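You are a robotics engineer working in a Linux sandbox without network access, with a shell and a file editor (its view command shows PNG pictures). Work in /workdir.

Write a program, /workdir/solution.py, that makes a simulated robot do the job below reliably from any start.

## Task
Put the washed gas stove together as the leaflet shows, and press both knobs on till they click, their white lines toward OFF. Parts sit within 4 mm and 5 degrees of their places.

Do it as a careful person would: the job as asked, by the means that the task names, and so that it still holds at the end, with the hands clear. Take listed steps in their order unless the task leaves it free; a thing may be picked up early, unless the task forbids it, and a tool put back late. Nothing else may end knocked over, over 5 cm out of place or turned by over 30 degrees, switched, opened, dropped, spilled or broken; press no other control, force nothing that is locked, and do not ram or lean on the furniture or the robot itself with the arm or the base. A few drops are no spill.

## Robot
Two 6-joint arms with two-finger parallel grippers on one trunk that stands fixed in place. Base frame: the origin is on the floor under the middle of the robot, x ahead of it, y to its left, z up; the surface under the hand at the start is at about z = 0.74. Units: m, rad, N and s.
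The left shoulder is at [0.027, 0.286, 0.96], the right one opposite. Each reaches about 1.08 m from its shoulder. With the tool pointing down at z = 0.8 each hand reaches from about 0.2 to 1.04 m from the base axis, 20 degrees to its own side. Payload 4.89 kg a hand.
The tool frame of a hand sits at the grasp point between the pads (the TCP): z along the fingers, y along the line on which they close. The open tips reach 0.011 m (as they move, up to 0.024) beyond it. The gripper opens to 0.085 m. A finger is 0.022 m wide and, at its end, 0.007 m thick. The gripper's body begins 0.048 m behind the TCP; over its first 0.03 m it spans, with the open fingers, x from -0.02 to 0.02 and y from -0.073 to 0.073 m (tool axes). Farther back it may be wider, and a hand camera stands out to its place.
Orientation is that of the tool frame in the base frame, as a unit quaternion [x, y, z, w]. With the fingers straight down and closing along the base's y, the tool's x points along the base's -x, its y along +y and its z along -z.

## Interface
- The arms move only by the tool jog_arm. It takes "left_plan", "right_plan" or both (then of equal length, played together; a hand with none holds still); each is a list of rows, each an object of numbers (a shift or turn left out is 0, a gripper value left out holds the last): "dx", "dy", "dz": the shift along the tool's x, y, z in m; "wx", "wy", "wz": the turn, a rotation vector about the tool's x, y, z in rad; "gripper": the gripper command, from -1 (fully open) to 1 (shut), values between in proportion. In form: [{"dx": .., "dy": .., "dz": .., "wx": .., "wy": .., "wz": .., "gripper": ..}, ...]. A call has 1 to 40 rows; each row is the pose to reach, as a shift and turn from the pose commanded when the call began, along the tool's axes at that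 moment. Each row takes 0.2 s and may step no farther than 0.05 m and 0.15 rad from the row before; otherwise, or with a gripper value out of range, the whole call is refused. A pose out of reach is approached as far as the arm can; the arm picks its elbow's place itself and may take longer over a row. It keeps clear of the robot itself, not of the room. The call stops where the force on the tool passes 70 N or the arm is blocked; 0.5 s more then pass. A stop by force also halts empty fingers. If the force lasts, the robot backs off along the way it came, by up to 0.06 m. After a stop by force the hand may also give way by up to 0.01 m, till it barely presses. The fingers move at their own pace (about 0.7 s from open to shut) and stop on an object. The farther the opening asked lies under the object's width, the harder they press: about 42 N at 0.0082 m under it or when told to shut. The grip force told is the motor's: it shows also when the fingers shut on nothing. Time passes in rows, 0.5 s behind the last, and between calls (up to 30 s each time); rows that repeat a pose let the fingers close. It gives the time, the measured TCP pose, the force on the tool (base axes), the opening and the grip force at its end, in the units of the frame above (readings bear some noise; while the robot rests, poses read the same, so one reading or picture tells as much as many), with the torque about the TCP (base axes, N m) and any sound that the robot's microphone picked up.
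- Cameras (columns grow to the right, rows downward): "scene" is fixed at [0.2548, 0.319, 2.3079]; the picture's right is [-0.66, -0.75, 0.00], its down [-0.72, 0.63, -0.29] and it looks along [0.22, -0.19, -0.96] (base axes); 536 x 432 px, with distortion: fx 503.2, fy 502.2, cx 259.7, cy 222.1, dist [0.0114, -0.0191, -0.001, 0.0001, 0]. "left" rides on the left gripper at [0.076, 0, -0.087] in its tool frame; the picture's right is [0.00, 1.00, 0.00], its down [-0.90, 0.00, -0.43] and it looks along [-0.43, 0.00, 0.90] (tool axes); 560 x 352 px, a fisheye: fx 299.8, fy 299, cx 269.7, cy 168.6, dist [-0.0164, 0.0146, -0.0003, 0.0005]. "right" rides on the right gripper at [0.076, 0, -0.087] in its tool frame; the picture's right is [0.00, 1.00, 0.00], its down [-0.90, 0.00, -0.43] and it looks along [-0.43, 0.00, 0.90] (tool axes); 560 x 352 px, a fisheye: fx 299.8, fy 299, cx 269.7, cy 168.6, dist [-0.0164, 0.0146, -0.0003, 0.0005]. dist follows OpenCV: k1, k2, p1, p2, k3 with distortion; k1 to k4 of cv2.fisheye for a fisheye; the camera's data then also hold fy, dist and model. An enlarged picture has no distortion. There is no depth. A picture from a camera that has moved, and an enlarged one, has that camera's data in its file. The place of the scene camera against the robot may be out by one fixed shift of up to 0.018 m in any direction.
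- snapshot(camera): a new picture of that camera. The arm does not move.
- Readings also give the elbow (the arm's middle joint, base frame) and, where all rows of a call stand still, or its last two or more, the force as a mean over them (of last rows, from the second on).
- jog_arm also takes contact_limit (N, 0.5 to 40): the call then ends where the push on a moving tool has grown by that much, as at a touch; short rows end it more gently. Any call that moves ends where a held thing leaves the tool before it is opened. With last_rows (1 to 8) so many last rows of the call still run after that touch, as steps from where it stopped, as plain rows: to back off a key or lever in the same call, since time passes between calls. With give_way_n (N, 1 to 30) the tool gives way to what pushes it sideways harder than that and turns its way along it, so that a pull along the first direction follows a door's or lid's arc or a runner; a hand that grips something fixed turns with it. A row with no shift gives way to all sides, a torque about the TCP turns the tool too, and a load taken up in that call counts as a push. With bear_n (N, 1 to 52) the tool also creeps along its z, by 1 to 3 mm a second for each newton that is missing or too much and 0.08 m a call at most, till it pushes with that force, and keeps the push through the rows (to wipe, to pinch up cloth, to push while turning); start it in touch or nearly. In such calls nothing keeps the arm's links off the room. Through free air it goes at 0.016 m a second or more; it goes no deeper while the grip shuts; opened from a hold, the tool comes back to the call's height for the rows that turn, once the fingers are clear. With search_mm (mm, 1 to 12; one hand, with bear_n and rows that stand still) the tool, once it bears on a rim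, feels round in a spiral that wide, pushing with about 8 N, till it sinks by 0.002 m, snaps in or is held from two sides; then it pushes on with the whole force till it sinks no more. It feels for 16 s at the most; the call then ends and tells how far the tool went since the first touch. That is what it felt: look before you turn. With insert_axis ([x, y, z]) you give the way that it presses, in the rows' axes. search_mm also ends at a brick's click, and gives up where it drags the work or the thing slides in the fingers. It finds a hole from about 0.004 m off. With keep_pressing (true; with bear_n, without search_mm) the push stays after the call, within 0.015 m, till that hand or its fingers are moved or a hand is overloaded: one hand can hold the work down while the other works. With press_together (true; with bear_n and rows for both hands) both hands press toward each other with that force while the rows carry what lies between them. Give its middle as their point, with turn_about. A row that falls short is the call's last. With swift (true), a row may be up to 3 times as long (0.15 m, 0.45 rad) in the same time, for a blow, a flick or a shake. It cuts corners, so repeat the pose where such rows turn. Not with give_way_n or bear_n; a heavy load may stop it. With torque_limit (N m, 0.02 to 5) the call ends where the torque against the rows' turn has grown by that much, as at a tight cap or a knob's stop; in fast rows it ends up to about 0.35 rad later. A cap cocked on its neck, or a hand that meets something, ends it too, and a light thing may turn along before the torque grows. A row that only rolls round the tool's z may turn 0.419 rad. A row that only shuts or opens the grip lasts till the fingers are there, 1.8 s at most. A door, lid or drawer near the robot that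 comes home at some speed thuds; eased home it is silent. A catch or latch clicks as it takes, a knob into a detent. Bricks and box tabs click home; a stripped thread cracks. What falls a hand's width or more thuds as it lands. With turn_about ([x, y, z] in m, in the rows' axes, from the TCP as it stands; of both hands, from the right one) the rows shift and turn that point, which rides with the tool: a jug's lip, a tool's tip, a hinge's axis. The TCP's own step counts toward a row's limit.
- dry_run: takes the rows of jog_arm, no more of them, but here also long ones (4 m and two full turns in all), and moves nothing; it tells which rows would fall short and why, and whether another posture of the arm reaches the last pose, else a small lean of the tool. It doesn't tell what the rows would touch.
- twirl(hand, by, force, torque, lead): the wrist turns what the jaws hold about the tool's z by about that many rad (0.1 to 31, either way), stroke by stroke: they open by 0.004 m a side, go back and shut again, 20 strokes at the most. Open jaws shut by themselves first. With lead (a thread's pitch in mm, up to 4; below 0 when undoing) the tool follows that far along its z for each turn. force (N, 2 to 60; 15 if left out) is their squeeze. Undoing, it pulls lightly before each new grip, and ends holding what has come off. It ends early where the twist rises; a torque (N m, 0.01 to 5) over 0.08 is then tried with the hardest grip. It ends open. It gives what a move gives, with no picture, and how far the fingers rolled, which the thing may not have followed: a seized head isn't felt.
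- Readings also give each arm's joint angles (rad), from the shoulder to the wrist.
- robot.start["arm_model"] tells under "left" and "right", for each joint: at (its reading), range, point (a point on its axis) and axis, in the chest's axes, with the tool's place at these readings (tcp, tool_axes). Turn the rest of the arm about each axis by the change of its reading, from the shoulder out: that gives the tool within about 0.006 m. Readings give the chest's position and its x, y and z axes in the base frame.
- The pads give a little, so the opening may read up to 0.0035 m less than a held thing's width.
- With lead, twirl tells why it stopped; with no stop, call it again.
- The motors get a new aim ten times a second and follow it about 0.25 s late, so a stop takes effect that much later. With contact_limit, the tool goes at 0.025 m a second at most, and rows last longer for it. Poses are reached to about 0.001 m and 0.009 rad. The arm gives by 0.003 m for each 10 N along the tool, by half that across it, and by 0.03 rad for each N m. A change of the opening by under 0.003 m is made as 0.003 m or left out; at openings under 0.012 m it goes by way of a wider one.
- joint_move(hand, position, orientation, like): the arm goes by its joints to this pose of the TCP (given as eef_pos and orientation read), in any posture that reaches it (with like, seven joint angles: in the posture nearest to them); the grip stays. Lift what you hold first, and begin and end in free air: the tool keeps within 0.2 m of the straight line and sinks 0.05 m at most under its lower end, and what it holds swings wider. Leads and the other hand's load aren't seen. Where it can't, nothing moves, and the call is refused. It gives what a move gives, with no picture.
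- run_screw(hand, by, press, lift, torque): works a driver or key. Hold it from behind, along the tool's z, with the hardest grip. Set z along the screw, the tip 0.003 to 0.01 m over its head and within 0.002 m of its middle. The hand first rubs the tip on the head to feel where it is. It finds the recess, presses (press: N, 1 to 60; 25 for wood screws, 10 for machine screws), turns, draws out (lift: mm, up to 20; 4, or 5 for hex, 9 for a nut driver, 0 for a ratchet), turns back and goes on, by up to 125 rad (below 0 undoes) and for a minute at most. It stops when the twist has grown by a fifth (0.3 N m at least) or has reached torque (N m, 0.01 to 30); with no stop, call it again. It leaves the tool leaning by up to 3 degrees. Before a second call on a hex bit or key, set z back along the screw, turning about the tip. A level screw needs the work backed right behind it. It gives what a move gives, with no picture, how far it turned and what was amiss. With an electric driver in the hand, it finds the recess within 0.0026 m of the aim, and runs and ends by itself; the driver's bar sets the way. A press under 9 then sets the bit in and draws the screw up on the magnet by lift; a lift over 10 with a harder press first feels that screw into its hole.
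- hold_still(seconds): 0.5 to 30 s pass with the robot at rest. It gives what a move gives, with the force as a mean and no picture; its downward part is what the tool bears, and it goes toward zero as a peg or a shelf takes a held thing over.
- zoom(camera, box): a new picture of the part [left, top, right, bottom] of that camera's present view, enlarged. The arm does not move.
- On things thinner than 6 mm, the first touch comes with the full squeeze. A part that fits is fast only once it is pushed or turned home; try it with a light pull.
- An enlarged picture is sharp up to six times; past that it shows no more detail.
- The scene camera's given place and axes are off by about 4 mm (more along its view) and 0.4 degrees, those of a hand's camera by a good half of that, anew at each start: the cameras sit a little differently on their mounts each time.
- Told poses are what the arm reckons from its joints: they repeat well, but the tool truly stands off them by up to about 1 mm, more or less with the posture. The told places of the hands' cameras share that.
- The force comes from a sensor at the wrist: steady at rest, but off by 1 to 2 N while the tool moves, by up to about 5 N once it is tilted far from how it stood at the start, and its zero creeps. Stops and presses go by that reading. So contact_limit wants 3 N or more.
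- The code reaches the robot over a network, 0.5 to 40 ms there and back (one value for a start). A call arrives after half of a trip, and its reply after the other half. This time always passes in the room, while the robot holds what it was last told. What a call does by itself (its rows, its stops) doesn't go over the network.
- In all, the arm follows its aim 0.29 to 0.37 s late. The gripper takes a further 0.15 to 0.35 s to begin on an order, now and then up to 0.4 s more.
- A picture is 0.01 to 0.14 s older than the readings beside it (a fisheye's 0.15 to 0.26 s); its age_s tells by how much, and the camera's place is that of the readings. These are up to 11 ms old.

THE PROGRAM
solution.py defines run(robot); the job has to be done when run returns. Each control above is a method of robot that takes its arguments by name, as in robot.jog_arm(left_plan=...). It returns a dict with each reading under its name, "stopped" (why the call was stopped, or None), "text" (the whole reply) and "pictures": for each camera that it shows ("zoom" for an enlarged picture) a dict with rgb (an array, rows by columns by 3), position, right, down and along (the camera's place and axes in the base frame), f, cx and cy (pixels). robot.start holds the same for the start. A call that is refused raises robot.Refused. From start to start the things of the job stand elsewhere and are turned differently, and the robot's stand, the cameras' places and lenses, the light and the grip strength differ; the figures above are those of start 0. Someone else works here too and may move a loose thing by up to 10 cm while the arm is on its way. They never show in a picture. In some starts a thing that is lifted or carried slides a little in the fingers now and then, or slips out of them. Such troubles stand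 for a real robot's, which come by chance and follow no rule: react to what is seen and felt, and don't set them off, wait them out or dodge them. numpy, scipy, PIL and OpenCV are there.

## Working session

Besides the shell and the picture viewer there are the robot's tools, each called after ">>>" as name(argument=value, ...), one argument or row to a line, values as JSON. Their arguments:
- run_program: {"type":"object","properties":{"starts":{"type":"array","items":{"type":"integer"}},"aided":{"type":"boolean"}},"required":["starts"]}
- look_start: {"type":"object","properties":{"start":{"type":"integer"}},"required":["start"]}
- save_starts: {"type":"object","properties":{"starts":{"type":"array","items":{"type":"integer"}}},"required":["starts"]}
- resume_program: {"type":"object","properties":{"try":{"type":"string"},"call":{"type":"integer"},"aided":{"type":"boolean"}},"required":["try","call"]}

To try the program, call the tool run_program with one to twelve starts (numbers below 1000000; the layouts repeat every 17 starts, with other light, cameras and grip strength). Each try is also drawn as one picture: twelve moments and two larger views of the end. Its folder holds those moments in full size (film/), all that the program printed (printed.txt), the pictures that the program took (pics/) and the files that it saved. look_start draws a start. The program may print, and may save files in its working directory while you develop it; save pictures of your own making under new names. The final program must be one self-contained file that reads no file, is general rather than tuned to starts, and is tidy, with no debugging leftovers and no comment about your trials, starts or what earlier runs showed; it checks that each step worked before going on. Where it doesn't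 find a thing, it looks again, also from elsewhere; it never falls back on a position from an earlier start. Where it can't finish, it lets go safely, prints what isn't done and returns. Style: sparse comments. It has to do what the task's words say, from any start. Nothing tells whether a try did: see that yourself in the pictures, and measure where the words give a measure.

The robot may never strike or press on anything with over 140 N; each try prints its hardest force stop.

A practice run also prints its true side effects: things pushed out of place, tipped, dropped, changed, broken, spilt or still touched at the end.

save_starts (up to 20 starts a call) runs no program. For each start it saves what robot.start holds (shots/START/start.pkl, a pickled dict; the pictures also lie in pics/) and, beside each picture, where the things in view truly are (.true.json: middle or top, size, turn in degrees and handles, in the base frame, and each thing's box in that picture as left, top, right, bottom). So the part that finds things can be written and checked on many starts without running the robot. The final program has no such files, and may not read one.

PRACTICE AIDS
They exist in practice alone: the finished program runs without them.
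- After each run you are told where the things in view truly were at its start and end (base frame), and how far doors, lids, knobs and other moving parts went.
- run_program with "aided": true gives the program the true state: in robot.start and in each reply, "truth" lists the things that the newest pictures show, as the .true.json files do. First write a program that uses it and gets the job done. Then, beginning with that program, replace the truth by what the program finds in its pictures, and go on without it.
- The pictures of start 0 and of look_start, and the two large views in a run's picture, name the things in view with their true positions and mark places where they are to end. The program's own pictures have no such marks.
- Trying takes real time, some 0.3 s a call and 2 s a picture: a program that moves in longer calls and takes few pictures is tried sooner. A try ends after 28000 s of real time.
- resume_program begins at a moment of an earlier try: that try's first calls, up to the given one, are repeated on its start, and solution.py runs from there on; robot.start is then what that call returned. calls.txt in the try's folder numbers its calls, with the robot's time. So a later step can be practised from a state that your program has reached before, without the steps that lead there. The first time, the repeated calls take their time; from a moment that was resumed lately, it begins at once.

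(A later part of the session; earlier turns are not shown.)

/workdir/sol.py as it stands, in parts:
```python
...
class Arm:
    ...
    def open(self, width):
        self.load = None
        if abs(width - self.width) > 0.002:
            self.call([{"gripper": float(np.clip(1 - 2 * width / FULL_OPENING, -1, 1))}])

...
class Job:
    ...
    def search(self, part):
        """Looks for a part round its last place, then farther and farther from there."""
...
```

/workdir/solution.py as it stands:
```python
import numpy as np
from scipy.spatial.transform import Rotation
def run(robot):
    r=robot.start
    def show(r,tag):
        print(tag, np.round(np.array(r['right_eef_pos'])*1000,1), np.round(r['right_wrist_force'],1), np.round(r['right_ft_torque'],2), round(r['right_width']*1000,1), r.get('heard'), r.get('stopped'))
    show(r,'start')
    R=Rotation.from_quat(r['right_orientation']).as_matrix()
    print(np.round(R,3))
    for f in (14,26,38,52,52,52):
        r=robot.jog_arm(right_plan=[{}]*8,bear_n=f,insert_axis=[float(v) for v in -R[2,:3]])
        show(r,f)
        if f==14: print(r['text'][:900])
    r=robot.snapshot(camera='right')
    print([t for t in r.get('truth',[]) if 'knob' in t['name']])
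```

>>> resume_program(
  try="029_start233",
  call=334,
  aided=true,
)

```text
start 233: the program ran to its end; ended at 714 s after 7 calls; force stops 1, the hardest at 157 N; side effects: stove knob small is still touched; picture: runs/031_start233/film.png
truly, at the start (base frame, m): gas stove middle [0.736, -0.036, 0.783], turned -90.0 degrees; large drip pan middle [0.568, 0.299, 0.748], turned -9.0 degrees; large burner base middle [0.546, 0.485, 0.753], turned -161.0 degrees; large flame ring middle [0.633, 0.466, 0.749], turned 6.0 degrees; large burner cap middle [0.759, 0.469, 0.748], turned -75.0 degrees; large pan support middle [0.768, 0.304, 0.771], turned 177.0 degrees; small drip pan middle [0.549, -0.349, 0.748], turned -86.0 degrees; small burner base middle [0.527, -0.527, 0.753], turned -70.0 degrees; small flame ring middle [0.703, -0.533, 0.749], turned -50.0 degrees; small burner cap middle [0.612, -0.661, 0.748], turned 106.0 degrees; small pan support middle [0.843, -0.463, 0.771], turned -45.0 degrees; stove knob middle [1.0, 0.324, 0.754], turned 97.0 degrees; stove knob middle [0.673, -0.433, 0.754], turned 178.0 degrees
truly, at the end (base frame, m): gas stove middle [0.736, -0.036, 0.783], turned -90.0 degrees; large drip pan middle [0.756, 0.082, 0.816], turned -19.0 degrees; large burner base middle [0.756, 0.082, 0.825], turned 154.0 degrees; large flame ring middle [0.756, 0.082, 0.84], turned -25.0 degrees; large burner cap middle [0.756, 0.081, 0.85], turned -93.0 degrees; large pan support middle [0.756, 0.082, 0.84], turned 90.0 degrees; small drip pan middle [0.754, -0.154, 0.816], turned -71.0 degrees; small burner base middle [0.754, -0.155, 0.825], turned -29.0 degrees; small flame ring middle [0.754,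 -0.155, 0.84], turned -20.0 degrees; small burner cap middle [0.755, -0.155, 0.85], turned 151.0 degrees; small pan support middle [0.754, -0.154, 0.84], turned 0.0 degrees; stove knob middle [0.627, 0.017, 0.825], turned -90.0 degrees; stove knob middle [0.626, -0.087, 0.825], turned -90.0 degrees
start [627.5 -86.7 863.8] [-0.1  0.2 -0.4] [-0.03  0.16  0.02] 9.9 None stopped in row 3 (right hand): the force on the tool changed by as much as was asked; the commanded pose now lies on the row's line, as far along as the tool got
[[-1.     0.004  0.01 ]
 [ 0.004  1.    -0.002]
 [-0.01  -0.002 -1.   ]]
14 [627.9 -86.7 864.3] [-2.5 -1.2 13.1] [-0.06  0.28  0.02] 9.9 None None
time: 702.5
left_eef_pos: [0.4222, 0.42, 1.0712]
left_orientation: [0.002, 1.0, 0.002, -0.003]
left_wrist_force: [0.3, -0.1, -0.2]
left_mean force: [0.21, -0.24, -0.22]
left_ft_torque: [0.01, 0.04, 0.01]
left_width: 0.024
left_finger_force: 0.0
left_joint angles: [-0.375, -0.365, 0.0, 2.047, 1.679, 1.576, -0.379]
left_elbow: [-0.078, 0.358, 1.3569]
right_eef_pos: [0.6279, -0.0867, 0.8643]
right_orientation: [0.002, 1.0, -0.001, 0.005]
right_wrist_force: [-2.5, -1.2, 13.1]
right_mean force: [-2.4, -1.06, 13.08]
right_ft_torque: [-0.06, 0.28, 0.02]
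right_width: 0.0099
right_finger_force: 37.5
right_joint angles: [0.326, 0.539, 0.0, 1.627, 2.175, 1.576, 0.332]
right_elbow: [0.2639, -0.343, 1.325]
right joints allow a turn about the tool's z of: [2.618, -3.316]
chest position: [-0.0002, 0.0001, 0.96]
chest axes: [[1.0, 0.0, 0.0003], [0.0, 1.0, 0.0], [-0.0003, 0.0, 1.0]]
26 [627.9 -86.6 864.2] [-5.1 -2.7 25.9] [-0.08  0.47  0.02] 9.9 None None
38 [628.6 -86.5 863.6] [-5.9 -2.  38.2] [-0.16  0.57  0.02] 9.9 None None
52 [628.8 -86.4 863.3] [-8.7 -3.2 53.1] [-0.23  0.74  0.01] 9.9 None None
52 [628.7 -86.5 863.2] [-8.3 -3.2 50.8] [-0.22  0.72  0.01] 9.9 None None
52 [627.8 -87.  852. ] [-4.2 -1.2  4.1] [ 0.08  0.21 -0.01] 9.9 snap stopped in row 8 (right hand): the force on the tool passed its limit at 157 N (the readings are from after the stop); the commanded pose is now the measured one
[{'name': 'stove knob', 'centre': [0.627, 0.017, 0.825], 'size': [0.036, 0.036, 0.029], 'yaw': -90.0, 'tilt': 0, 'foot_top_z': [0.81, 0.839]}, {'name': 'stove knob', 'centre': [0.626, -0.087, 0.825], 'size': [0.036, 0.036, 0.029], 'yaw': -90.0, 'tilt': 0, 'foot_top_z': [0.81, 0.839]}]
```

```bash
cd /workdir; python3 - <<'EOF'
import glob,re
rows=[]
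for f in sorted(glob.glob('runs/*/log.txt')):
    L=open(f).read().splitlines()
    for i,l in enumerate(L):
        if 'PICK' in l and 'knob' in l:
            blk=[]
            for m in L[i+1:]:
                if 'PICK' in m: break
                blk.append(m)
            ins=[m for m in blk if 'inserted' in m]
            if not ins: continue
            n0=int(re.match(r'\[(\d+)',ins[0]).group(1))
            snd=[int(re.match(r'\[(\d+)',m).group(1))-n0 for m in blk if 'snap' in m or 'click' in m and 'SOUND' in m]
            ld=[m for m in blk if ' load ' in m]
            w=re.search(r' w ([\d.]+)',l).group(1); c=re.search(r'cost (\S+)',l).group(1)
            stop=[m[m.index('STOP'):][:90] for m in blk if 'STOP' in m]
            print(f.split('/')[1],'w',w,c,ins[0].split('inserted')[1],snd,ld[-1].split('tilt')[-1] if ld else '',stop)
EOF
```

```text
010_start1 w 9.9 1.3/0.0  (0.1 -0.5 2.1) [3]  1.0/0 dyaw 0.1 []
010_start1 w 9.9 0.8/0.0  (0.4 -0.3 1.7) [3]  0.4/0 dyaw 0.3 []
011_start5 w 10.1 1.6/0.0  (0.6 0.3 1.8) [2]  0.4/0 dyaw 0.7 []
011_start5 w 10.1 2.5/0.8  (0.2 -0.0 2.6) [2]  0.4/0 dyaw -0.5 []
011_start7 w 9.9 1.8/0.0  (0.3 -0.1 1.6) [3]  0.6/0 dyaw 0.0 []
011_start7 w 9.9 1.2/0.0  (0.1 -0.3 1.3) [3]  0.7/0 dyaw -0.0 []
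021_start10 w 10.0 1.1/0.0  (-0.1 0.3 1.7) [2]  0.5/0 dyaw -0.5 []
021_start10 w 10.0 0.3/0.0  (0.4 -0.0 1.5) [2]  0.7/0 dyaw -0.3 []
021_start10 w 10.0 0.7/0.0  (0.2 -0.4 1.6) [2]  0.5/0 dyaw 0.4 []
021_start10 w 10.0 1.1/0.0  (-0.2 0.4 1.6) [2]  0.1/0 dyaw -0.7 []
021_start10 w 10.0 1.9/0.8  (0.2 -0.2 1.4) [2]  0.2/0 dyaw 0.7 []
021_start10 w 10.0 0.9/0.0  (0.2 -0.1 1.8) [2]  0.9/1 dyaw -0.1 []
021_start10 w 10.0 2.8/0.0  (-0.2 -0.4 11.3) [2]  0.6/0 dyaw -0.4 []
021_start10 w 10.0 3.1/0.0  (-0.1 -0.6 11.7) [2]  0.9/1 dyaw -0.2 []
021_start10 w 10.0 2.1/0.0  (-0.2 0.3 1.5) [2]  1.0/1 dyaw 0.0 []
021_start10 w 10.0 2.4/0.0  (-0.1 0.1 1.4) [2]  1.5/1 dyaw -0.5 []
021_start10 w 10.3 3.1/0.8  (-0.1 -0.3 11.7) [2]  0.9/1 dyaw -0.4 []
022_start13 w 9.9 1.4/0.0  (-0.1 0.2 1.1) [3]  0.9/1 dyaw 0.4 []
022_start13 w 9.9 1.7/0.0  (-0.0 0.1 1.8) [3]  1.1/1 dyaw 0.4 []
023_start10 w 10.0 1.8/0.0  (0.4 -0.2 11.9) [1]  1.1/1 dyaw -0.5 []
023_start10 w 10.0 1.2/0.0  (0.1 -0.0 1.7) [3]  0.1/0 dyaw -0.1 []
023_start15 w 10.0 0.8/0.0  (0.1 0.1 2.0) [3]  0.5/0 dyaw 0.7 []
023_start15 w 35.2 4.3/2.3  (-0.1 0.1 1.2) [3]  3.2/0 dyaw -1.5 []
023_start3 w 9.9 0.4/0.0  (-0.5 0.1 2.2) [3]  1.0/1 dyaw 0.4 []
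023_start3 w 35.7 3.9/1.5  (0.2 0.1 11.9) [3]  1.1/0 dyaw 0.8 []
024_start40 w 10.1 1.6/0.0  (0.3 -0.2 1.7) [2]  0.3/0 dyaw 0.1 []
024_start40 w 10.1 0.6/0.0  (0.3 -0.4 1.8) [3]  1.0/0 dyaw 0.1 []
024_start59 w 10.1 1.3/0.0  (0.3 0.2 1.6) [3]  0.3/0 dyaw 0.5 []
024_start59 w 10.1 1.0/0.0  (0.0 0.1 1.9) [3]  0.6/0 dyaw -0.4 []
024_start78 w 10.1 1.1/0.0  (0.1 0.2 1.3) [3]  0.1/0 dyaw -0.6 []
024_start78 w 10.1 1.2/0.0  (0.1 -0.0 1.5) [3]  1.0/1 dyaw 0.4 []
024_start97 w 10.0 1.5/0.0  (-0.3 0.2 1.9) [2]  0.5/0 dyaw -0.2 []
024_start97 w 10.0 1.0/0.0  (-0.1 -0.0 1.6) [1]  0.6/0 dyaw -0.0 []
025_start206 w 10.0 1.3/0.0  (0.0 0.4 1.5) [3]  0.7/0 dyaw 0.2 []
025_start206 w 10.0 1.8/0.0  (-0.4 0.2 1.5) [2]  0.5/0 dyaw 0.1 []
025_start209 w 10.1 1.6/0.0  (-0.2 0.1 1.5) [2]  0.8/1 dyaw 0.5 []
025_start209 w 10.1 2.6/0.8  (0.2 0.1 2.4) [2]  0.7/1 dyaw -0.0 []
025_start211 w 10.0 1.8/0.0  (-0.3 -0.4 2.5) [2]  0.2/0 dyaw 0.1 []
025_start211 w 10.0 1.2/0.0  (0.1 -0.2 1.0) [3]  0.9/0 dyaw 0.2 []
025_start214 w 10.1 1.1/0.0  (0.4 0.1 11.7) [3]  0.2/0 dyaw 0.1 []
025_start214 w 10.1 1.1/0.0  (0.8 0.2 11.3) [3]  0.5/0 dyaw 0.5 []
025_start215 w 9.9 0.8/0.0  (0.1 0.1 1.8) [3]  0.4/0 dyaw -0.2 []
025_start215 w 9.9 0.6/0.0  (0.1 -0.3 11.7) [3]  0.4/0 dyaw 0.2 []
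027_start204 w 10.0 2.0/0.0  (1.4 1.7 2.5) [2]  0.5/0 dyaw -0.5 ['STOP stopped in row 8 (right hand): it sank and bears again, or is held from two sides; th']
027_start204 w 10.0 1.1/0.0  (-0.1 -0.2 12.2) [2]  0.3/1 dyaw 0.3 []
027_start205 w 9.9 1.3/0.0  (0.0 0.7 12.6) [3]  0.6/0 dyaw -0.6 []
027_start205 w 9.9 1.3/0.0  (0.2 -1.0 12.5) [2]  0.2/0 dyaw 0.4 []
027_start212 w 9.9 1.0/0.0  (-0.2 -1.2 2.4) [3]  0.4/0 dyaw 0.5 ['STOP stopped in row 8 (right hand): it sank and bears again, or is held from two sides; th']
027_start212 w 9.9 1.3/0.0  (0.6 0.2 12.0) [2]  0.3/0 dyaw 0.2 []
027_start213 w 10.0 1.2/0.0  (0.5 0.3 12.7) [2]  0.4/0 dyaw 0.3 []
027_start213 w 10.0 1.3/0.0  (0.1 -0.1 12.8) [3]  0.3/0 dyaw 0.4 []
028_start207 w 10.0 1.8/0.0  (-0.0 0.2 1.6) [2]  1.0/0 dyaw 0.0 []
028_start207 w 10.0 0.6/0.0  (0.5 0.3 11.5) [2]  0.0/0 dyaw 0.7 []
028_start208 w 10.0 1.0/0.0  (-0.3 -0.2 0.9) [3]  0.1/0 dyaw -0.2 []
028_start208 w 10.0 1.0/0.0  (0.2 -0.5 2.1) [3]  0.7/0 dyaw 0.4 []
028_start210 w 10.1 1.6/0.0  (-0.1 -0.2 1.8) [3]  0.4/0 dyaw 0.5 []
028_start210 w 10.1 0.9/0.0  (-0.4 -0.1 1.2) [3]  0.6/0 dyaw 0.0 []
028_start216 w 9.9 3.1/0.8  (0.1 0.0 1.1) [2]  0.5/0 dyaw -0.1 []
028_start216 w 9.9 1.0/0.0  (-0.1 0.0 1.8) [2]  0.8/0 dyaw -0.5 []
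028_start217 w 10.1 1.1/0.0  (0.3 -0.3 1.6) [3]  0.2/0 dyaw 0.1 []
028_start217 w 10.1 1.6/0.0  (0.0 0.1 0.9) [3]  0.3/0 dyaw -0.3 []
028_start218 w 10.1 1.0/0.0  (-0.2 -0.3 2.2) [3]  0.5/1 dyaw 0.1 []
028_start218 w 10.1 1.5/0.0  (-0.1 0.2 1.5) [2]  0.5/0 dyaw -0.3 []
028_start219 w 10.0 0.8/0.0  (-0.3 -0.2 1.3) [2]  0.7/0 dyaw -0.1 []
028_start219 w 10.0 0.9/0.0  (-0.3 0.3 2.3) [2]  0.1/0 dyaw 0.6 []
028_start220 w 10.0 1.0/0.0  (0.1 0.2 1.7) [3]  1.3/1 dyaw 0.0 []
028_start220 w 35.6 3.0/2.3  (0.3 -0.1 12.0) [2]  0.8/0 dyaw 0.4 []
029_start229 w 9.9 1.3/0.0  (0.0 -0.3 1.7) [3]  0.4/0 dyaw -0.1 []
029_start229 w 9.9 1.0/0.0  (-0.4 0.4 1.8) [2]  0.2/0 dyaw -0.1 []
029_start233 w 9.9 3.1/0.8  (-0.1 -0.5 12.0) [3]  0.4/0 dyaw -0.4 []
029_start233 w 9.9 1.0/0.0  (-0.5 0.3 11.6) []  0.3/0 dyaw -0.0 []
029_start233 w 9.9 0.2/0.0  (0.2 0.4 1.4) [3]  1.1/1 dyaw 0.5 []
```

```bash
cd /workdir; cat src/b_shapes.py; grep -h "force stops\|hardest" runs/*/printed.txt | sort | uniq -c | head
```

```text
def outline(x0, x1, y0, y1, z):
    corners = [(x0, y0, z), (x1, y0, z), (x1, y1, z), (x0, y1, z)]
    return list(zip(corners, corners[1:] + corners[:1]))


def pan_shape(r, hole):
    return Shape([(hole, 0), (r - 4.5, 0), (r - 2.2, 2.5), (r, 16), (r - 1.6, 16), (r - 3.7, 3.8),
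                  (r - 6, 2), (hole, 2)])


def base_shape(r, bore, stem):
    return Shape([(bore + 1.5, 0), (stem, 0), (stem, 14), (r, 14), (r, 26), (r - 4.5, 26),
                  (r - 6, 24.5), (r - 6, 18), (bore, 18), (bore, 1.5)])


def ring_shape(r, bore):
    return Shape([(bore, 0), (r - 8, 0), (r - 6.5, 1.5), (r - 6.5, 7), (r, 7), (r, 16), (r - 2, 18),
                  (bore + 1.5, 18), (bore, 16.5)], shade="brass")


def cap_shape(r, plug):
    return Shape([(0, 0), (plug - 1.5, 0), (plug, 1.5), (plug, 7), (r, 7), (r, 13), (r - 3.5, 16), (0, 16)],
                 shade="black")


def support_shape(r, inner):
    arms = [box + (yaw,) for yaw in (45, 135, 225, 315) for box in (
        ((r - 4.7, r + 2.7), (-2.3, 2.3), (7, 62.6)), ((inner, r + 2.7), (-2.3, 2.3), (51.3, 62.6)))]
    return Shape([(r - 4, 0), (r, 0), (r, 8), (r - 6, 8), (r - 6, 2)], arms, shade="black")


def jet_shape(r):
    return Shape([(0, 0), (r + 8, 0), (r + 8, 2), (r + 6, 4), (r, 4), (r, 16.5), (r - 1.5, 18), (0, 18)])


KNOB = Shape([(4.5, 0), (18, 0), (18, 16), (16, 18), (0, 18), (0, 14), (3, 14), (3, 1.5)],
             [((-4.8, 4.8), (-16.7, 16.7), (17, 28))], outline(-1.6, 1.6, 2, 15.8, 29), "black")
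SPINDLE = Shape([(0, 0), (17, 0), (17, 1), (16, 2), (3, 2), (3, 17), (2, 18), (0, 18)])

HOB = Shape(boxes=[((-232, 232), (-148.5, 123.5), (0, 68)), ((-5, 5), (123, 148.5), (28, 38))])


def leaflet_bodies():
    """The leaning board, with the lower edges of its drawings, and the room its stand takes."""
    drawings = [(-189, 208, -100, 190), (-50, 208, 32, 190), (83, 208, 168, 190), (-186, 120, -103, 102),
                (-50, 120, 32, 102), (91, 118, 164, 102), (-61, 39, 39, 17)]
    lines = outline(81, 189, 13, 77, 0)
    for u0, v0, u1, v1 in drawings:
        lines += [((u0, v0, 0), (u1, v1, 0)), ((u1, v1, 0), (u1 + 18, v1 + 31, 0))]
    board = Shape(boxes=[((-210, 210), (0, 303), (-3, 0))], lines=lines)
    stand = Shape(boxes=[((-210, 210), (y, 97), (0, z)) for y, z in ((-35, 100), (10, 180), (53, 265))])
    return (board, pose((0, -0.094, 0), rot((61 * DEG, 0, 0)))), (stand, pose())


BOARD, STAND = leaflet_bodies()
```

```bash
cd /workdir; cat > probe_knob.py <<'EOF'
import numpy as np
from scipy.spatial.transform import Rotation
def run(robot):
    r=robot.start
    s=min(('left','right'),key=lambda s:r[s+'_eef_pos'][2])
    def show(r,tag):
        print(tag, r['time'], np.round(np.array(r[s+'_eef_pos'])*1000,1), np.round(r[s+'_wrist_force'],1), np.round(r[s+'_ft_torque'],2), round(r[s+'_width']*1000,1), r.get('heard'), (r.get('stopped') or '')[:200])
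    show(r,'start')
    R=Rotation.from_quat(r[s+'_orientation']).as_matrix()
    ax=[float(v) for v in -R[2,:3]]
    if MODE==1:
        r=robot.jog_arm(**{s+'_plan':[{}]*8},bear_n=10,insert_axis=ax,search_mm=3); show(r,'search')
    if MODE==2:
        rows=[dict(dx=float(0.001*np.cos(a)),dy=float(0.001*np.sin(a)),wz=float(0.04*np.sin(2.5*a))) for a in np.linspace(0,4*np.pi,24)]+[{}]*3
        r=robot.jog_arm(**{s+'_plan':rows},bear_n=5,insert_axis=ax); show(r,'wiggle')
EOF
(echo MODE=1; cat probe_knob.py) > solution.py; grep -n "inserted" runs/025_start214/log.txt runs/025_start215/log.txt runs/028_start207/log.txt runs/028_start220/log.txt | grep " 1[12]\.[0-9])"
```

```text
runs/025_start214/log.txt:66:[248 p62 484s]   inserted (0.4 0.1 11.7)
runs/025_start214/log.txt:74:[275 p66 539s]   inserted (0.8 0.2 11.3)
runs/025_start215/log.txt:74:[274 p66 598s]   inserted (0.1 -0.3 11.7)
runs/028_start207/log.txt:79:[290 p71 594s]   inserted (0.5 0.3 11.5)
runs/028_start220/log.txt:79:[318 p73 624s]   inserted (0.3 -0.1 12.0)
```

>>> resume_program(
  try="029_start233",
  call=334,
  aided=true,
)

```text
start 233: the program ran to its end; ended at 704 s after 1 calls; force stops 0; side effects: stove knob small is still touched; picture: runs/032_start233/film.png
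truly, at the start (base frame, m): gas stove middle [0.736, -0.036, 0.783], turned -90.0 degrees; large drip pan middle [0.568, 0.299, 0.748], turned -9.0 degrees; large burner base middle [0.546, 0.485, 0.753], turned -161.0 degrees; large flame ring middle [0.633, 0.466, 0.749], turned 6.0 degrees; large burner cap middle [0.759, 0.469, 0.748], turned -75.0 degrees; large pan support middle [0.768, 0.304, 0.771], turned 177.0 degrees; small drip pan middle [0.549, -0.349, 0.748], turned -86.0 degrees; small burner base middle [0.527, -0.527, 0.753], turned -70.0 degrees; small flame ring middle [0.703, -0.533, 0.749], turned -50.0 degrees; small burner cap middle [0.612, -0.661, 0.748], turned 106.0 degrees; small pan support middle [0.843, -0.463, 0.771], turned -45.0 degrees; stove knob middle [1.0, 0.324, 0.754], turned 97.0 degrees; stove knob middle [0.673, -0.433, 0.754], turned 178.0 degrees
truly, at the end (base frame, m): gas stove middle [0.736, -0.036, 0.783], turned -90.0 degrees; large drip pan middle [0.756, 0.082, 0.816], turned -19.0 degrees; large burner base middle [0.756, 0.082, 0.825], turned 154.0 degrees; large flame ring middle [0.756, 0.082, 0.84], turned -25.0 degrees; large burner cap middle [0.756, 0.081, 0.85], turned -93.0 degrees; large pan support middle [0.756, 0.082, 0.84], turned 90.0 degrees; small drip pan middle [0.754, -0.154, 0.816], turned -71.0 degrees; small burner base middle [0.754, -0.155, 0.825], turned -29.0 degrees; small flame ring middle [0.754, -0.155, 0.84], turned -20.0 degrees; small burner cap middle [0.755, -0.155, 0.85], turned 151.0 degrees; small pan support middle [0.754, -0.154, 0.84], turned 0.0 degrees; stove knob middle [0.627, 0.017, 0.825], turned -90.0 degrees; stove knob middle [0.627, -0.087, 0.826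], turned -90.0 degrees
start 700.3 [627.5 -86.7 863.8] [-0.1  0.2 -0.4] [-0.03  0.16  0.02] 9.9 None stopped in row 3 (right hand): the force on the tool changed by as much as was asked; the commanded pose now lies on the row's line, as far along as the tool got
search 703.7 [627.5 -87.1 853.9] [-0.3 -0.4  1.5] [-0.01 -0.01  0.01] 9.9 None stopped in row 8 (right hand): it sank and bears again, or is held from two sides; the commanded pose is now the measured one
```

```bash
cd /workdir; (echo MODE=2; cat probe_knob.py) > solution.py
```

```text
(no output)
```

>>> resume_program(
  try="029_start233",
  call=334,
  aided=true,
)

```text
start 233: the program ran to its end; ended at 706 s after 1 calls; force stops 0; side effects: stove knob small is still touched; picture: runs/033_start233/film.png
truly, at the start (base frame, m): gas stove middle [0.736, -0.036, 0.783], turned -90.0 degrees; large drip pan middle [0.568, 0.299, 0.748], turned -9.0 degrees; large burner base middle [0.546, 0.485, 0.753], turned -161.0 degrees; large flame ring middle [0.633, 0.466, 0.749], turned 6.0 degrees; large burner cap middle [0.759, 0.469, 0.748], turned -75.0 degrees; large pan support middle [0.768, 0.304, 0.771], turned 177.0 degrees; small drip pan middle [0.549, -0.349, 0.748], turned -86.0 degrees; small burner base middle [0.527, -0.527, 0.753], turned -70.0 degrees; small flame ring middle [0.703, -0.533, 0.749], turned -50.0 degrees; small burner cap middle [0.612, -0.661, 0.748], turned 106.0 degrees; small pan support middle [0.843, -0.463, 0.771], turned -45.0 degrees; stove knob middle [1.0, 0.324, 0.754], turned 97.0 degrees; stove knob middle [0.673, -0.433, 0.754], turned 178.0 degrees
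truly, at the end (base frame, m): gas stove middle [0.736, -0.036, 0.783], turned -90.0 degrees; large drip pan middle [0.756, 0.082, 0.816], turned -19.0 degrees; large burner base middle [0.756, 0.082, 0.825], turned 154.0 degrees; large flame ring middle [0.756, 0.082, 0.84], turned -25.0 degrees; large burner cap middle [0.756, 0.081, 0.85], turned -93.0 degrees; large pan support middle [0.756, 0.082, 0.84], turned 90.0 degrees; small drip pan middle [0.754, -0.154, 0.816], turned -71.0 degrees; small burner base middle [0.754, -0.155, 0.825], turned -29.0 degrees; small flame ring middle [0.754, -0.155, 0.84], turned -20.0 degrees; small burner cap middle [0.755, -0.155, 0.85], turned 151.0 degrees; small pan support middle [0.754, -0.154, 0.84], turned 0.0 degrees; stove knob middle [0.627, 0.017, 0.825], turned -90.0 degrees; stove knob middle [0.627, -0.087, 0.826], turned -90.0 degrees
start 700.3 [627.5 -86.7 863.8] [-0.1  0.2 -0.4] [-0.03  0.16  0.02] 9.9 None stopped in row 3 (right hand): the force on the tool changed by as much as was asked; the commanded pose now lies on the row's line, as far along as the tool got
wiggle 706.3 [627.8 -87.5 853.9] [-0.8  0.   6.7] [-0.04  0.24 -0.01] 9.9 None
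```

```bash
cd /workdir; grep -n "slack" src/*.py; cat src/g_plan.py
```

```text
src/e_parts.py:22:    It sinks by depth (mm) into its seat and may be let go of slack above it. grips are for
src/e_parts.py:26:    def __init__(self, name, shape, seat, turns, depth, slack, grips, side_grips, tilts=range(0, 181, 5)):
src/e_parts.py:30:        self.depth, self.slack, self.tilts = depth * MM, slack * MM, np.array(tilts) * DEG
src/g_plan.py:44:    def best_pose(self, arm, frames, width, obstacles, limit=50, slack=None):
src/g_plan.py:47:        They are entered along the fingers or, with slack, from above and at least that near.
src/g_plan.py:50:        away = -frames[:, :3, 2] if slack is None else np.tile(UP, (len(frames), 1))
src/g_plan.py:64:            low = self.room(arm, raised(frames[k], slack or 0), obstacles, width)
src/g_plan.py:68:                cost = costs[k] + 200 * max(0.012 - high, 0) + (200 * max(0.005 - low, 0) if slack is None else 0)
src/g_plan.py:82:                                         min(part.slack, 4 * MM))
src/h_job.py:227:            stops = [z for z in np.arange(-1.5 * MM, part.slack, 0.5 * MM)
src/h_job.py:232:            touched, deep_enough = arm.feel(raised(goal, stops[0]), 4.0), goal[2, 3] + part.slack


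# ---------------------------------------------------------------- planning

LINK_RADIUS = 0.062
BERTH = 0.01
LOOK_HEIGHT = 0.08
CARRY_HEIGHT = TABLE + 0.08
SURVEY_HEIGHT = 1.07
RESTING_ARM = Shape(boxes=[((-400, 120), (-130, 130), (-40, 450))])


def rest_pose(outward):
    return pose((0.42, 0.42 * outward, SURVEY_HEIGHT), pointing(0))


class Plan:
    """A way to move a part. place is the tool's pose at the seat; without it the part goes onto the table."""

    def __init__(self, cost, arm, grip, pick, place=None):
        self.cost, self.arm, self.grip, self.pick, self.place = cost, arm, grip, pick, place


class Planner:
    def __init__(self, scene):
        self.scene = scene
        self.random = np.random.default_rng(0)
        self.variety = 0.0  # Raised after setbacks, so that the same plan is not tried over and over.
        self.keep_clear = []  # Nothing is laid down near these points.

    def room(self, arm, frame, obstacles, width=None):
        """Clearance of the hand, its load and the wrist; the leaflet gets a wider berth."""
        bodies, joints = arm.bodies(frame, width), arm.posture(frame)[3]
        obstacles = obstacles + [(RESTING_ARM, pose(rest_pose(-arm.outward)[:3, 3]))]
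        bounds = min(joints[:, 1].min() - LINK_RADIUS - 0.006 - self.scene.wall,
                     joints[:, 2].min() - LINK_RADIUS - 0.006 - TABLE,
                     skin_of(bodies)[:, 1].min() - 0.025 - self.scene.wall)
        room = min(clearance(bodies, obstacles), distance_to(obstacles, joints, 0.1).min() - LINK_RADIUS,
                   max(bounds, 5 * bounds))
        if self.scene.leaflet is not None:
            room = min(room, clearance(bodies, moved([BOARD, STAND], self.scene.leaflet), 0.04) - 0.01)
        return room

    def best_pose(self, arm, frames, width, obstacles, limit=50, slack=None):
        """(cost, pose) of the easiest of some tool poses.

        They are entered along the fingers or, with slack, from above and at least that near.
        """
        spare, roll, _, joints = arm.posture(frames)
        away = -frames[:, :3, 2] if slack is None else np.tile(UP, (len(frames), 1))
        before = frames.copy()
        before[:, :3, 3] += away * 0.045
        costs = 0.4 * np.abs(roll) + 20 * np.maximum(0.05 - spare, 0)
        costs += 20 * np.maximum(self.scene.wall + LINK_RADIUS + 0.04 - joints[..., 1].min(1), 0)
        costs += 100 * np.maximum(-arm.outward * frames[:, 1, 3] - 0.1, 0) ** 2
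        costs += self.variety * self.random.random(len(costs))
        hand = skin_of(arm.bodies(pose(), width)[:2])
        lowest = (frames[:, 2, :3] @ hand.T).min(1) + frames[:, 2, 3]
        costs[~(arm.reaches(frames) & arm.reaches(before) & (lowest > TABLE + 0.8 * MM))] = np.inf
        best = limit, None
        for k in np.argsort(costs):
            if costs[k] >= best[0]:
                break
            low = self.room(arm, raised(frames[k], slack or 0), obstacles, width)
            if low > 0.8 * MM:
                high = min(self.room(arm, shifted(frames[k], away[k] * back), obstacles, width)
                           for back in (0.015, 0.035, 0.06))
                cost = costs[k] + 200 * max(0.012 - high, 0) + (200 * max(0.005 - low, 0) if slack is None else 0)
                if high > 2 * MM and cost < best[0]:
                    best = cost, frames[k]
        return best

    def fitting(self, part, arms):
        """The easiest way to take a part from where it lies to its seat."""
        obstacles, seat, best = self.scene.bodies(part), self.scene.stove @ part.seat, None
        for grip, arm in itertools.product(sorted(part.grips, key=lambda grip: grip.cost), arms):
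            limit, holds = (best.cost if best else 50) - grip.cost, part.spins @ grip.frame
            cost, pick = self.best_pose(arm, part.pose @ holds, grip.opening, obstacles, limit)
            if pick is None:
                continue
            more, place = self.best_pose(arm, seat @ holds, grip.opening, obstacles, limit - cost,
                                         min(part.slack, 4 * MM))
            if place is not None:
                total = grip.cost + cost + more + flat_gap(pick, place)
                if not best or total < best.cost:
                    best = Plan(total, arm, grip, pick, place)
        return best

    @staticmethod
    def ways_down(arm, part, hold, width):
        """(tilt, tool pose over the origin) for laying down a part held at hold, the most upright first."""
        axis = unit(np.cross(UP, hold[:3, 2]))
        hand = skin_of([(arm.shape(width), pose()), (CAMERA_HOUSING, pose())])
        for tilt in part.tilts:
            tool = resting(part.shape, rot(axis * tilt)) @ hold
            wrist = backed(tool, arm.tool_length)[2, 3]
            if (hand @ tool[2, :3]).min() + tool[2, 3] > TABLE + 1.5 * MM and wrist > TABLE + LINK_RADIUS + 0.02:
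                yield tilt, tool

    @staticmethod
    def passes_part(arm, part, grip):
        """Whether the open hand gets to a grip without meeting the part itself."""
        return all(clearance(arm.bodies(backed(grip.frame, back), grip.opening)[:2], [(part.shape, pose())]) > 2.5 * MM
                   for back in (0, 0.012, 0.025, 0.04))

    def laying(self, arm, part, tool, width):
        """A tool pose turned from tool that lays the part on a free spot of the table."""
        obstacles, least, best = self.scene.bodies(part), 60, None
        spots = []
        for off_middle, spot in self.scene.spots:
            free = distance_to(obstacles, spot[None] + UP * 0.01, 0.2)[0] - part.shape.reach
            shunned = any(np.linalg.norm(spot - point) < 0.1 + part.shape.reach for point in self.keep_clear)
            if free > 0 and spot[1] * arm.outward > 0 and not shunned:
                spots.append((40 * max(0.06 - free, 0) + 12 * off_middle, spot))
        for cost, spot in sorted(spots, key=lambda entry: entry[0]):
            more, frame = self.best_pose(arm, pose(spot * (1, 1, 0)) @ spins(24) @ tool, width, obstacles, least - cost)
            if frame is not None:
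                least, best = cost + more, frame
        return best

    def righting(self, part, arms):
        """A way to take up a fallen part and lay it down more upright, or at least in the open."""
        obstacles, options, best = self.scene.bodies(part), [], None
        for grip in part.side_grips + part.grips:
            if grip.least_tilt is None:
                clear = grip in part.grips or self.passes_part(arms[0], part, grip)
                ways = self.ways_down(arms[0], part, grip.frame, grip.opening) if clear else iter(())
                grip.least_tilt = next(ways, (np.inf, None))
            tilt, tool = grip.least_tilt
            if tilt < max(tilt_of(part.pose) + 5 * DEG, 50 * DEG):
                cost = np.sum(part.tilts < tilt) + 8 * (tilt > tilt_of(part.pose) - 20 * DEG) + grip.cost
                options.append((cost + self.variety * self.random.random(), grip, tool))
        for (cost, grip, tool), arm in itertools.product(sorted(options, key=lambda option: option[0]), arms):
            limit = (best.cost if best else 60) - cost
            if limit < 0.5:
                break
            frames = part.pose @ (part.spins if grip in part.grips else part.side_spins) @ grip.frame
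            banks = np.abs(frames[:, 2, 1])
            frames = frames[(banks < max(banks.min() + 0.1, 0.25)) & (frames[:, 2, 2] < 0)]
            more, pick = self.best_pose(arm, frames, grip.opening, obstacles, limit) if len(frames) else (0, None)
            if pick is not None and self.laying(arm, part, tool, grip.opening) is not None:
                best = Plan(cost + more, arm, grip, pick)
        return best

    def route(self, arm, goal):
        """Stops on the way to the goal: up as far as needed, across, and down."""
        obstacles, start = self.scene.bodies(arm.load), arm.aim
        hang = max(frame[2, 3] - skin_of(arm.bodies(frame))[:, 2].min() for frame in (start, goal))
        ends = [(frame, self.room(arm, frame, obstacles) - 2 * MM) for frame in (start, goal)]
        detours = None, (-0.12, 0, 0), (0, 0, 0), (0, -0.12 * arm.outward, 0), (0.12, 0, 0.05)
        least, best = 6 * MM, None
        for extra, detour in itertools.product((0, 0.015, 0.03, 0.05, 0.07, 0.1, 0.14, 0.2, 0.27), detours):
            level = CARRY_HEIGHT + hang + extra
            stops = [arm.in_reach(raised(frame, max(level - frame[2, 3], 0)), 0.011) for frame in (start, goal)]
            if detour is not None:
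                if extra < 0.05:
                    continue
                half = arm.blend(*stops, 0.5)
                stops.insert(1, arm.in_reach(arm.rolled(half[:3, 3] + detour, -UP, arm.posture(half)[1])))
            legs = list(zip(stops, stops[1:])) + [(start, stops[0]), (goal, stops[-1])]
            lack = self.lack_of_room(arm, legs, ends, obstacles, least)
            if lack < least:
                least, best = lack, stops + [goal]
            if lack <= 0:
                break
        if best is None:
            raise Setback(f"no free way for the {arm.side} arm")
        return best

    def lack_of_room(self, arm, legs, ends, obstacles, limit):
        """How much room is missing on some legs, up to limit. Near the (pose, room) ends less will do."""
        lack = 0.0
        for a, b in legs:
            count = int(gap(a, b) / 0.015 + abs(arm.posture(a)[1] - arm.posture(b)[1]) / 0.15
                        + np.linalg.norm(a[:3, 2] - b[:3, 2]) / 0.08) + 2
            frames = [arm.blend(a, b, share) for share in np.linspace(1, 0, count)]
            if arm.posture(np.array(frames))[0][:-1].min() < 4 * MM:
                return limit
            for frame in frames:
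                need = min([BERTH] + [room + 0.3 * flat_gap(frame, end) + 0.03 * angle_between(frame, end)
                                      for end, room in ends])
                lack = max(lack, need - self.room(arm, frame, obstacles))
                if lack >= limit:
                    return limit
        return lack

    def retreat(self, arm, length):
        """Where to draw the hand back to: along the fingers and upward, as room allows."""
        obstacles, back = self.scene.bodies(arm.load), -arm.aim[:3, 2]

        def ease(goal):
            frames = np.array([arm.blend(arm.aim, goal, share) for share in (0.15, 0.3, 0.6, 1)])
            room = sum(min(self.room(arm, frame, obstacles), 4 * MM) for frame in frames)
            return room if arm.reaches(frames[-1], 0) else -1

        ways = UP + back, UP / 3 + back, UP + back / 3, UP
        return max((arm.in_reach(shifted(arm.aim, unit(way) * length), 0.011) for way in ways), key=ease)

    def viewpoint(self, arms, points, distance, hiders=(), unlike=None):
        """(arm, pose) from which a camera sees the points steeply, and from another side than unlike."""
        point, obstacles, options = points.mean(0), self.scene.bodies(), []
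        for arm, lean, slant, side, more in itertools.product(arms, (0, -20, 15, 30), (0.15, 0.5),
                                                              (0, -0.3, 0.3, -0.6, 0.6), (0, 0.05, 0.1, 0.16)):
            turn = pointing(np.arctan2(*(point - arm.shoulder)[1::-1]), lean * DEG)
            sight = turn @ unit(np.array([-slant, side, 1]))
            cost = abs(lean) / 60 + 2 * (1 + sight[2]) + 6 * more + 4 * max(-arm.outward * point[1], 0)
            if unlike is not None:
                cost += 8 * max(0.4 - np.linalg.norm(sight - unit(point - unlike)), 0)
            options.append((cost, arm, pose(point - sight * (distance + more) - turn @ arm.lens_at, turn)))
        least, best = 6, None
        for cost, arm, frame in sorted(options, key=lambda option: option[0]):
            if cost < least and arm.reaches(frame, 0.02):
                cost += 5 * (1 - self.share_seen(arm, frame, points, hiders))
                if cost < least and self.room(arm, frame, obstacles) > 0.015:
                    least, best = cost, (arm, frame)
        if best is None:
            raise Setback("no place to look from")
        return best

    @staticmethod
    def share_seen(arm, frame, points, hiders=()):
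        pixels = arm.pixels(frame, points)
        seen = ((pixels > 6) & (pixels < arm.picture_size - 6)).all(1)
        return np.mean(seen & in_sight(points, arm.eye_at(frame), arm.bodies(frame)[::2] + list(hiders)))

    def views_past_load(self, arm, place, bodies, rise):
        """Poses near and turned like place from which the camera sees the bodies, the best first."""
        obstacles, views = self.scene.bodies(arm.load), []
        points = skin_of(bodies)
        points = points[::len(points) // 120 + 1]
        ahead, aside = unit(-place[:3, 0] * (1, 1, 0)), unit(place[:3, 1] * (1, 1, 0))
        for forward, side, up in itertools.product((0, 0.025, 0.05, 0.075), (0, -0.07, 0.07), (0, 0.03, 0.06, 0.09)):
            frame = shifted(place, ahead * forward + aside * side + UP * (rise + up))
            if arm.reaches(frame):
                views.append((self.share_seen(arm, frame, points) - 1.5 * (forward + abs(side) + up), frame))
        for _, frame in sorted(views, key=lambda view: -view[0]):
            if self.room(arm, frame, obstacles) > BERTH + MM:
                yield frame
        yield arm.in_reach(raised(place, rise + 0.06))
```

```bash
cd /workdir; cat src/f_scene.py
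```

```text
# ---------------------------------------------------------------- scene

WORK_AREA = (0.33, 1.2, -0.9, 0.9)
SURE, LIKELY = 0.6, 0.45


def white_line(picture, frame):
    """How much brighter a knob's bar is where the line should be than at its other end."""
    line = np.array([(0, y, 29) for y in (5, 7, 9, 11, 13)]) * MM
    marked, plain = (picture.colours(apply(frame, line * (1, sign, 1))).mean() for sign in (1, -1))
    return (marked - plain) / (marked + plain + 10)


def best_views(pictures, shape, frame, others, count=3):
    """The pictures that show the most of a body, and at least half of it."""
    middle, ranked = apply(frame, shape.middle), []
    for picture in pictures:
        if picture.shows(middle):
            whole = picture.unhidden(picture.outlines([(shape, frame)], 8), [(shape, frame)])[2].sum()
            share = picture.contour([(shape, frame)], others, 8)[2].sum() / max(whole, 1)
            if share > 0.5:
                steepness = unit(picture.eye - middle)[2]
                ranked.append((share ** 3 * steepness ** 2 / np.linalg.norm(picture.eye - middle), picture))
    return [picture for _, picture in sorted(ranked, key=lambda entry: -entry[0])[:count]]


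def best_spin(shape, frames, picture, span):
    """The best of some poses of a shape's round core, turned so that the rest fits too."""
    if shape.core is shape:
        return frames[0]
    found = [entry for frame in frames for entry in
             scan([(shape, pose())], frame @ spins(60)[:30], picture, around(apply(frame, shape.middle), span), 1)]
    return max(found, key=lambda entry: entry[0])[1] if found else frames[0]


def sight_axes(picture, point):
    """Axes across and along the line of sight."""
    sight = unit(point - picture.eye)
    across = unit(np.cross(sight, picture.axes[1]))
    return np.c_[across, np.cross(sight, across), sight]


def stands_on_table(frame):
    return tilt_of(frame) < 4 * DEG and abs(frame[2, 3] - TABLE) < 3 * MM


class Scene:
    """Where the stove, the leaflet, the wall and the parts were last seen."""

    def __init__(self):
        self.parts = all_parts()
        self.stove = self.leaflet = None
        self.wall = WORK_AREA[2]
        self.spots, self.tiles = [], []

    def stove_bodies(self):
        """The stove and what is fitted to it, in its own frame."""
        fitted = [(part.shape, part.seat) for part in self.parts if part.fitted]
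        return [(HOB, pose())] + JETS + SPINDLES + fitted

    def stack_at(self, seat):
        return [body for body in self.stove_bodies()[1:] if flat_gap(body[1], seat) < 0.01]

    def bodies(self, without=None):
        bodies = [part.body for part in self.parts if part.pose is not None and part is not without]
        if self.stove is not None:
            bodies += moved([(HOB, pose())] + JETS + SPINDLES, self.stove)
        if self.leaflet is not None:
            bodies += moved([BOARD, STAND], self.leaflet)
        return bodies

    def find_leaflet(self, picture):
        headings = [upright(0, 0, TABLE, yaw * DEG) for yaw in range(-126, -53, 4)]
        matches = [fit([BOARD], frame, [picture], (15, 15, 0, 0, 0, 3), self.bodies())
                   for _, frame in scan([BOARD], headings, picture, (0.8, 1.3, -0.45, 0.45), sharpest=3.5)]
        matches = [match for match in matches if match.score > 0.5 and match.count > 60]
        if matches:
            self.leaflet = max(matches, key=lambda match: match.score).pose
        return bool(matches)

    def find_wall(self, pictures):
        """The wall stands a hand's width beyond the table's right edge."""
        outermost = min([part.middle[1] - part.shape.radius for part in self.parts if part.pose is not None] + [-0.4])
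        ys = outermost - np.arange(0.01, 0.4, 0.002)
        points = np.stack(np.meshgrid(np.linspace(0.55, 1.0, 30), ys, [TABLE]), -1)[:, :, 0]
        hits, shown = np.zeros(len(ys)), np.zeros(len(ys))
        for picture in pictures:
            near = picture.closeness(picture.project(points), picture.normal_angle(points, np.eye(3)[0]), 3)
            hits, shown = hits + (near > 0.5).sum(1), shown + picture.shows(points).sum(1)
        edge = ys[hits > 0.5 * np.maximum(shown, 20)]
        self.wall = edge[0] - 0.11 if len(edge) else outermost - 0.19

    def find_stove(self, pictures):
        """Fixes the stove from pairs of what stands highest on its burners and spindles."""
        marks = []
        for _, place in JETS + SPINDLES:
            shape, local = self.stack_at(place)[:5][-1]
            level = [upright(0, 0, TABLE + local[2, 3])]
            spots = [entry for picture in pictures
                     for entry in scan([(shape.core, pose())], level, picture, (0.35, 1.1, -0.45, 0.45))]
            marks.append((local[:2, 3], [frame[:2, 3] for _, frame in distinct(spots, 0.01)[:8]]))
        guesses = []
        for (a, spots_a), (b, spots_b) in itertools.combinations(marks, 2):
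            for p, q in itertools.product(spots_a, spots_b):
                if abs(np.linalg.norm(q - p) - np.linalg.norm(b - a)) < 6 * MM:
                    frame = upright(0, 0, TABLE, np.angle(complex(*(q - p)) / complex(*(b - a))))
                    frame[:2, 3] = (p + q) / 2 - frame[:2, :2] @ (a + b) / 2
                    misses = [np.linalg.norm(np.array(spots) - frame[:2, :2] @ mark - frame[:2, 3], axis=1).min()
                              for mark, spots in marks if spots]
                    guesses.append((sum(1 / (1 + (miss / 0.006) ** 2) for miss in misses), frame))
        return any(agreement > 2.4 and self.fit_stove(pictures, frame)
                   for agreement, frame in distinct(guesses, 0.01)[:3])

    def fit_stove(self, pictures, frame):
        bodies = self.stove_bodies()
        marks = apply(frame, np.array([local[:3, 3] for _, local in JETS + SPINDLES]))
        views = sorted((picture for picture in pictures if picture.shows(marks).any()),
                       key=lambda picture: np.linalg.norm(picture.eye[:2] - frame[:2, 3] + (0.1, 0)))[:4]
        match = fit(bodies[1:], frame, views, (3, 3, 0, 0, 0, 1), moved(bodies[:1], frame))
        if match.score > 0.35:
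            self.stove = match.pose
            for part in self.parts:
                if part.fitted:
                    part.pose = self.stove @ part.seat
        return match.score > 0.35

    def vet(self, part, match, pictures):
        """Turns a knob's pose toward its white line and marks down a new find of the wrong colour."""
        others, picture = self.bodies(part), pictures[0]
        if part.shape is KNOB and match.pose[:3, 2] @ unit(picture.eye - match.pose[:3, 3]) > 0.5:
            if white_line(picture, match.pose) < 0:
                match = fit([(KNOB, pose())], match.pose @ upright(0, 0, 0, np.pi), [picture], (1, 1, 0, 0, 0, 2),
                            others, match.pose[:3, :3], tries=200)
            if white_line(picture, match.pose) < 0.1:
                match.score *= 0.6
        if part.pose is None and not any(view.shows_colour_of(part.shape, match.pose, others) for view in pictures):
            match.score *= 0.5
        return match

    def examine(self, part, frame, pictures, span=3):
        """Fits a part near this pose in the pictures that show it best."""
        others, matches = self.bodies(part), []
        loose = 0 if stands_on_table(frame) else 3
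        spread = span, span, max(loose, 1), loose, loose, 0 if part.round else 4
        for picture in best_views(pictures, part.shape, frame, others):
            start = best_spin(part.shape, [frame], picture, span * MM)
            match = fit([(part.shape, pose())], start, [picture], spread, others, frame[:3, :3], tries=1000)
            match = self.vet(part, match, [picture])
            matches.append(match)
            if not loose:
                sight = apply(match.pose, part.shape.middle) - picture.eye
                match.pose = shifted(match.pose, sight * (TABLE - match.pose[2, 3]) / sight[2])
        if not matches:
            return Match(frame)
        best = max(matches, key=lambda match: match.score)
        return Match(best.pose, (best.score + np.mean([match.score for match in matches])) / 2, best.count)

    def has_room_for(self, part, frame, overlap=4 * MM):
        middle = apply(frame, part.shape.middle)
        twins = [other for other in self.parts if other.pose is not None and other is not part
                 and 0.7 < other.shape.reach / part.shape.reach < 1.4]
        return (all(np.linalg.norm(other.middle - middle) > 0.008 for other in twins)
                and clearance([(part.shape, frame)], self.bodies(part)) > -overlap)

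    def standing(self, part, pictures, area):
        """Matches for places where the part may stand upright on the table."""
        core = part.shape.core
        spots = [(merit, frame) for picture in pictures
                 for merit, frame in scan([(core, pose())], [upright(0, 0, TABLE)], picture, area, 4)
                 if merit > 0.5 and picture.shows_colour_of(core, frame) and self.has_room_for(part, frame)]
        return [self.examine(part, frame, pictures) for _, frame in distinct(spots, 0.01)[:5]]

    def fallen(self, part, pictures, area):
        """Matches for a part that lies in any attitude on the table or the stove."""
        core, others, rough = part.shape.core, self.bodies(part), []
        centre = np.array([[np.mean(area[:2]), np.mean(area[2:]), TABLE]])
        near_stove = distance_to([(HOB, self.stove)], centre, 1) < area[1] - area[0]
        levels = (TABLE, TABLE + 0.07, TABLE + 0.1) if near_stove else (TABLE,)
        views = [picture.unexplained(others) for picture in pictures]
        for tilt in np.array([0, 180, 20, 45, 68, 90, 110, 135, 160]) * DEG:
            turns = spins(max(round(16 * np.sin(tilt)), 1))[:, :3, :3] @ rot((tilt, 0, 0))
            for view, picture in zip(views, pictures):
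                lying = [resting(part.shape, turn, level) for turn in turns for level in levels]
                for merit, frame in scan([(core, pose())], lying, view, area, 3, 3, 0.05):
                    if merit > 0.4:
                        match = fit([(core, pose())], frame, [view], (3, 3, 14, 10, 10, 10), others,
                                    sight_axes(picture, apply(frame, core.middle)), 2, 700)
                        if match.score > 0.3 and picture.shows_colour_of(core, match.pose, others):
                            rough.append((match.score * match.count ** 0.25, match.pose, picture))
        return [self.triangulate(part, frame, picture, pictures)
                for _, frame, picture in distinct(rough, 0.008, 0.3)[:10]]

    def seated(self, part, pictures, _area):
        """Matches for a part that sits on its seat."""
        frame = self.stove @ part.seat
        views = best_views(pictures, part.shape, frame, self.bodies(part))
        return [self.confirm(part, frame, views)] if views else []

    def confirm(self, part, frame, pictures):
        """Fits a part that should be very near this pose."""
        spread = 2, 2, 2, 2, 2, 0 if part.round else 3
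        match = fit([(part.shape, pose())], frame, pictures, spread, self.bodies(part), rounds=3)
        return self.vet(part, match, pictures)

    def triangulate(self, part, frame, picture, pictures):
        """Fits a part in all six freedoms, from one picture first; poses that nothing bears are marked down."""
        shape, others = part.shape, self.bodies(part)
        axes = sight_axes(picture, apply(frame, shape.middle))
        core = fit([(shape.core, pose())], frame, [picture], (2, 2, 14, 10, 10, 10), others, axes, 3)
        frame = core.pose if core.score > 0.2 else frame
        flipped = frame @ turned(pose(), (np.pi, 0, 0), shape.core.middle)
        frame = best_spin(shape, [frame, flipped], picture, 2 * MM)
        views = best_views(pictures, shape, frame, others) or [picture]
        match = fit([(shape, pose())], frame, views, (2, 2, 7, 5, 5, 5), others, axes, 3)
        match = self.vet(part, match, views)
        body = [(shape, match.pose)]
        bearers = [other for other in others if other[0] not in (BOARD[0], STAND[0])]
        afloat = min(clearance(body, bearers), skin_of(body)[:, 2].min() - TABLE)
        match.score *= np.exp(-(afloat / (0.014 if afloat > 0 else 0.009)) ** 2) * (0.8 if len(views) < 2 else 1)
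        if stands_on_table(match.pose):
            match.pose = upright(*match.pose[:2, 3], TABLE, yaw_of(match.pose))
        return match

    def candidates(self, finders, pictures, area):
        """(part, match) for all that may be a missing part, the likeliest first."""
        missing = [part for part in self.parts if part.pose is None]
        seen = {shape: [match for finder in finders for match in finder(part, pictures, area) if match.score > 0.35]
                for shape, part in {part.shape: part for part in missing}.items()}
        return sorted(((part, match) for part in missing for match in seen[part.shape]),
                      key=lambda entry: -entry[1].score - 0.3 * (entry[0].shape is KNOB and entry[1].score > SURE))

    def take_stock(self, pictures):
        """Places the parts that are plainly seen standing; returns the doubtful sightings."""
        found = self.candidates([self.standing], pictures, WORK_AREA)
        for part, match in found:
            if match.score > SURE and part.pose is None and self.has_room_for(part, match.pose):
                part.pose = match.pose
        return [(part, match.pose) for part, match in found]

    def sightings(self, pictures, area):
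        found = self.candidates([self.standing, self.fallen, self.seated], pictures, area)
        return [(part, match.pose) for part, match in found if match.pose[1, 3] > self.wall + 0.08]

    def pair_knobs(self):
        """Gives each knob to the burner among whose parts it lies."""
        large, small, one, other = self.parts[:2] + self.parts[-2:]
        if all(part.pose is not None for part in (large, small, one, other)):
            if (one.middle - other.middle) @ (large.middle - small.middle) < 0:
                one.pose, other.pose = other.pose, one.pose

    def map_table(self):
        """Notes where parts may be laid down and where to look for lost ones."""
        places = np.array([part.pose[:3, 3] for part in self.parts if part.pose is not None] + [self.stove[:3, 3]])
        for side in (places[:-1][places[:-1, 1] > 0], places[:-1][places[:-1, 1] < 0]):
            self.spots += [(np.linalg.norm((a + b) / 2 - side.mean(0)), (a + b) / 2)
                           for a, b in itertools.combinations_with_replacement(side, 2)]
        front, back = places[:, 0].min() - 0.02, places[:, 0].max() + 0.08
        right, left = self.wall + 0.22, max(places[:, 1].max() + 0.05, self.wall + 1.4)
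        self.tiles = [np.array([x, y, TABLE]) for x in np.linspace(front, back, 3) for y in np.linspace(right, left, 6)]
        if self.leaflet is None:
            self.leaflet = upright(back + 0.04, (right + left) / 2, TABLE, -90 * DEG)

    def forget_moved(self, pictures):
        """Drops the places of loose parts that the pictures no longer show there."""
        for part in self.parts:
            if part.pose is not None and not part.fitted:
                match = self.examine(part, part.pose, pictures)
                if match.count and match.score < 0.35:
                    part.pose = None
```

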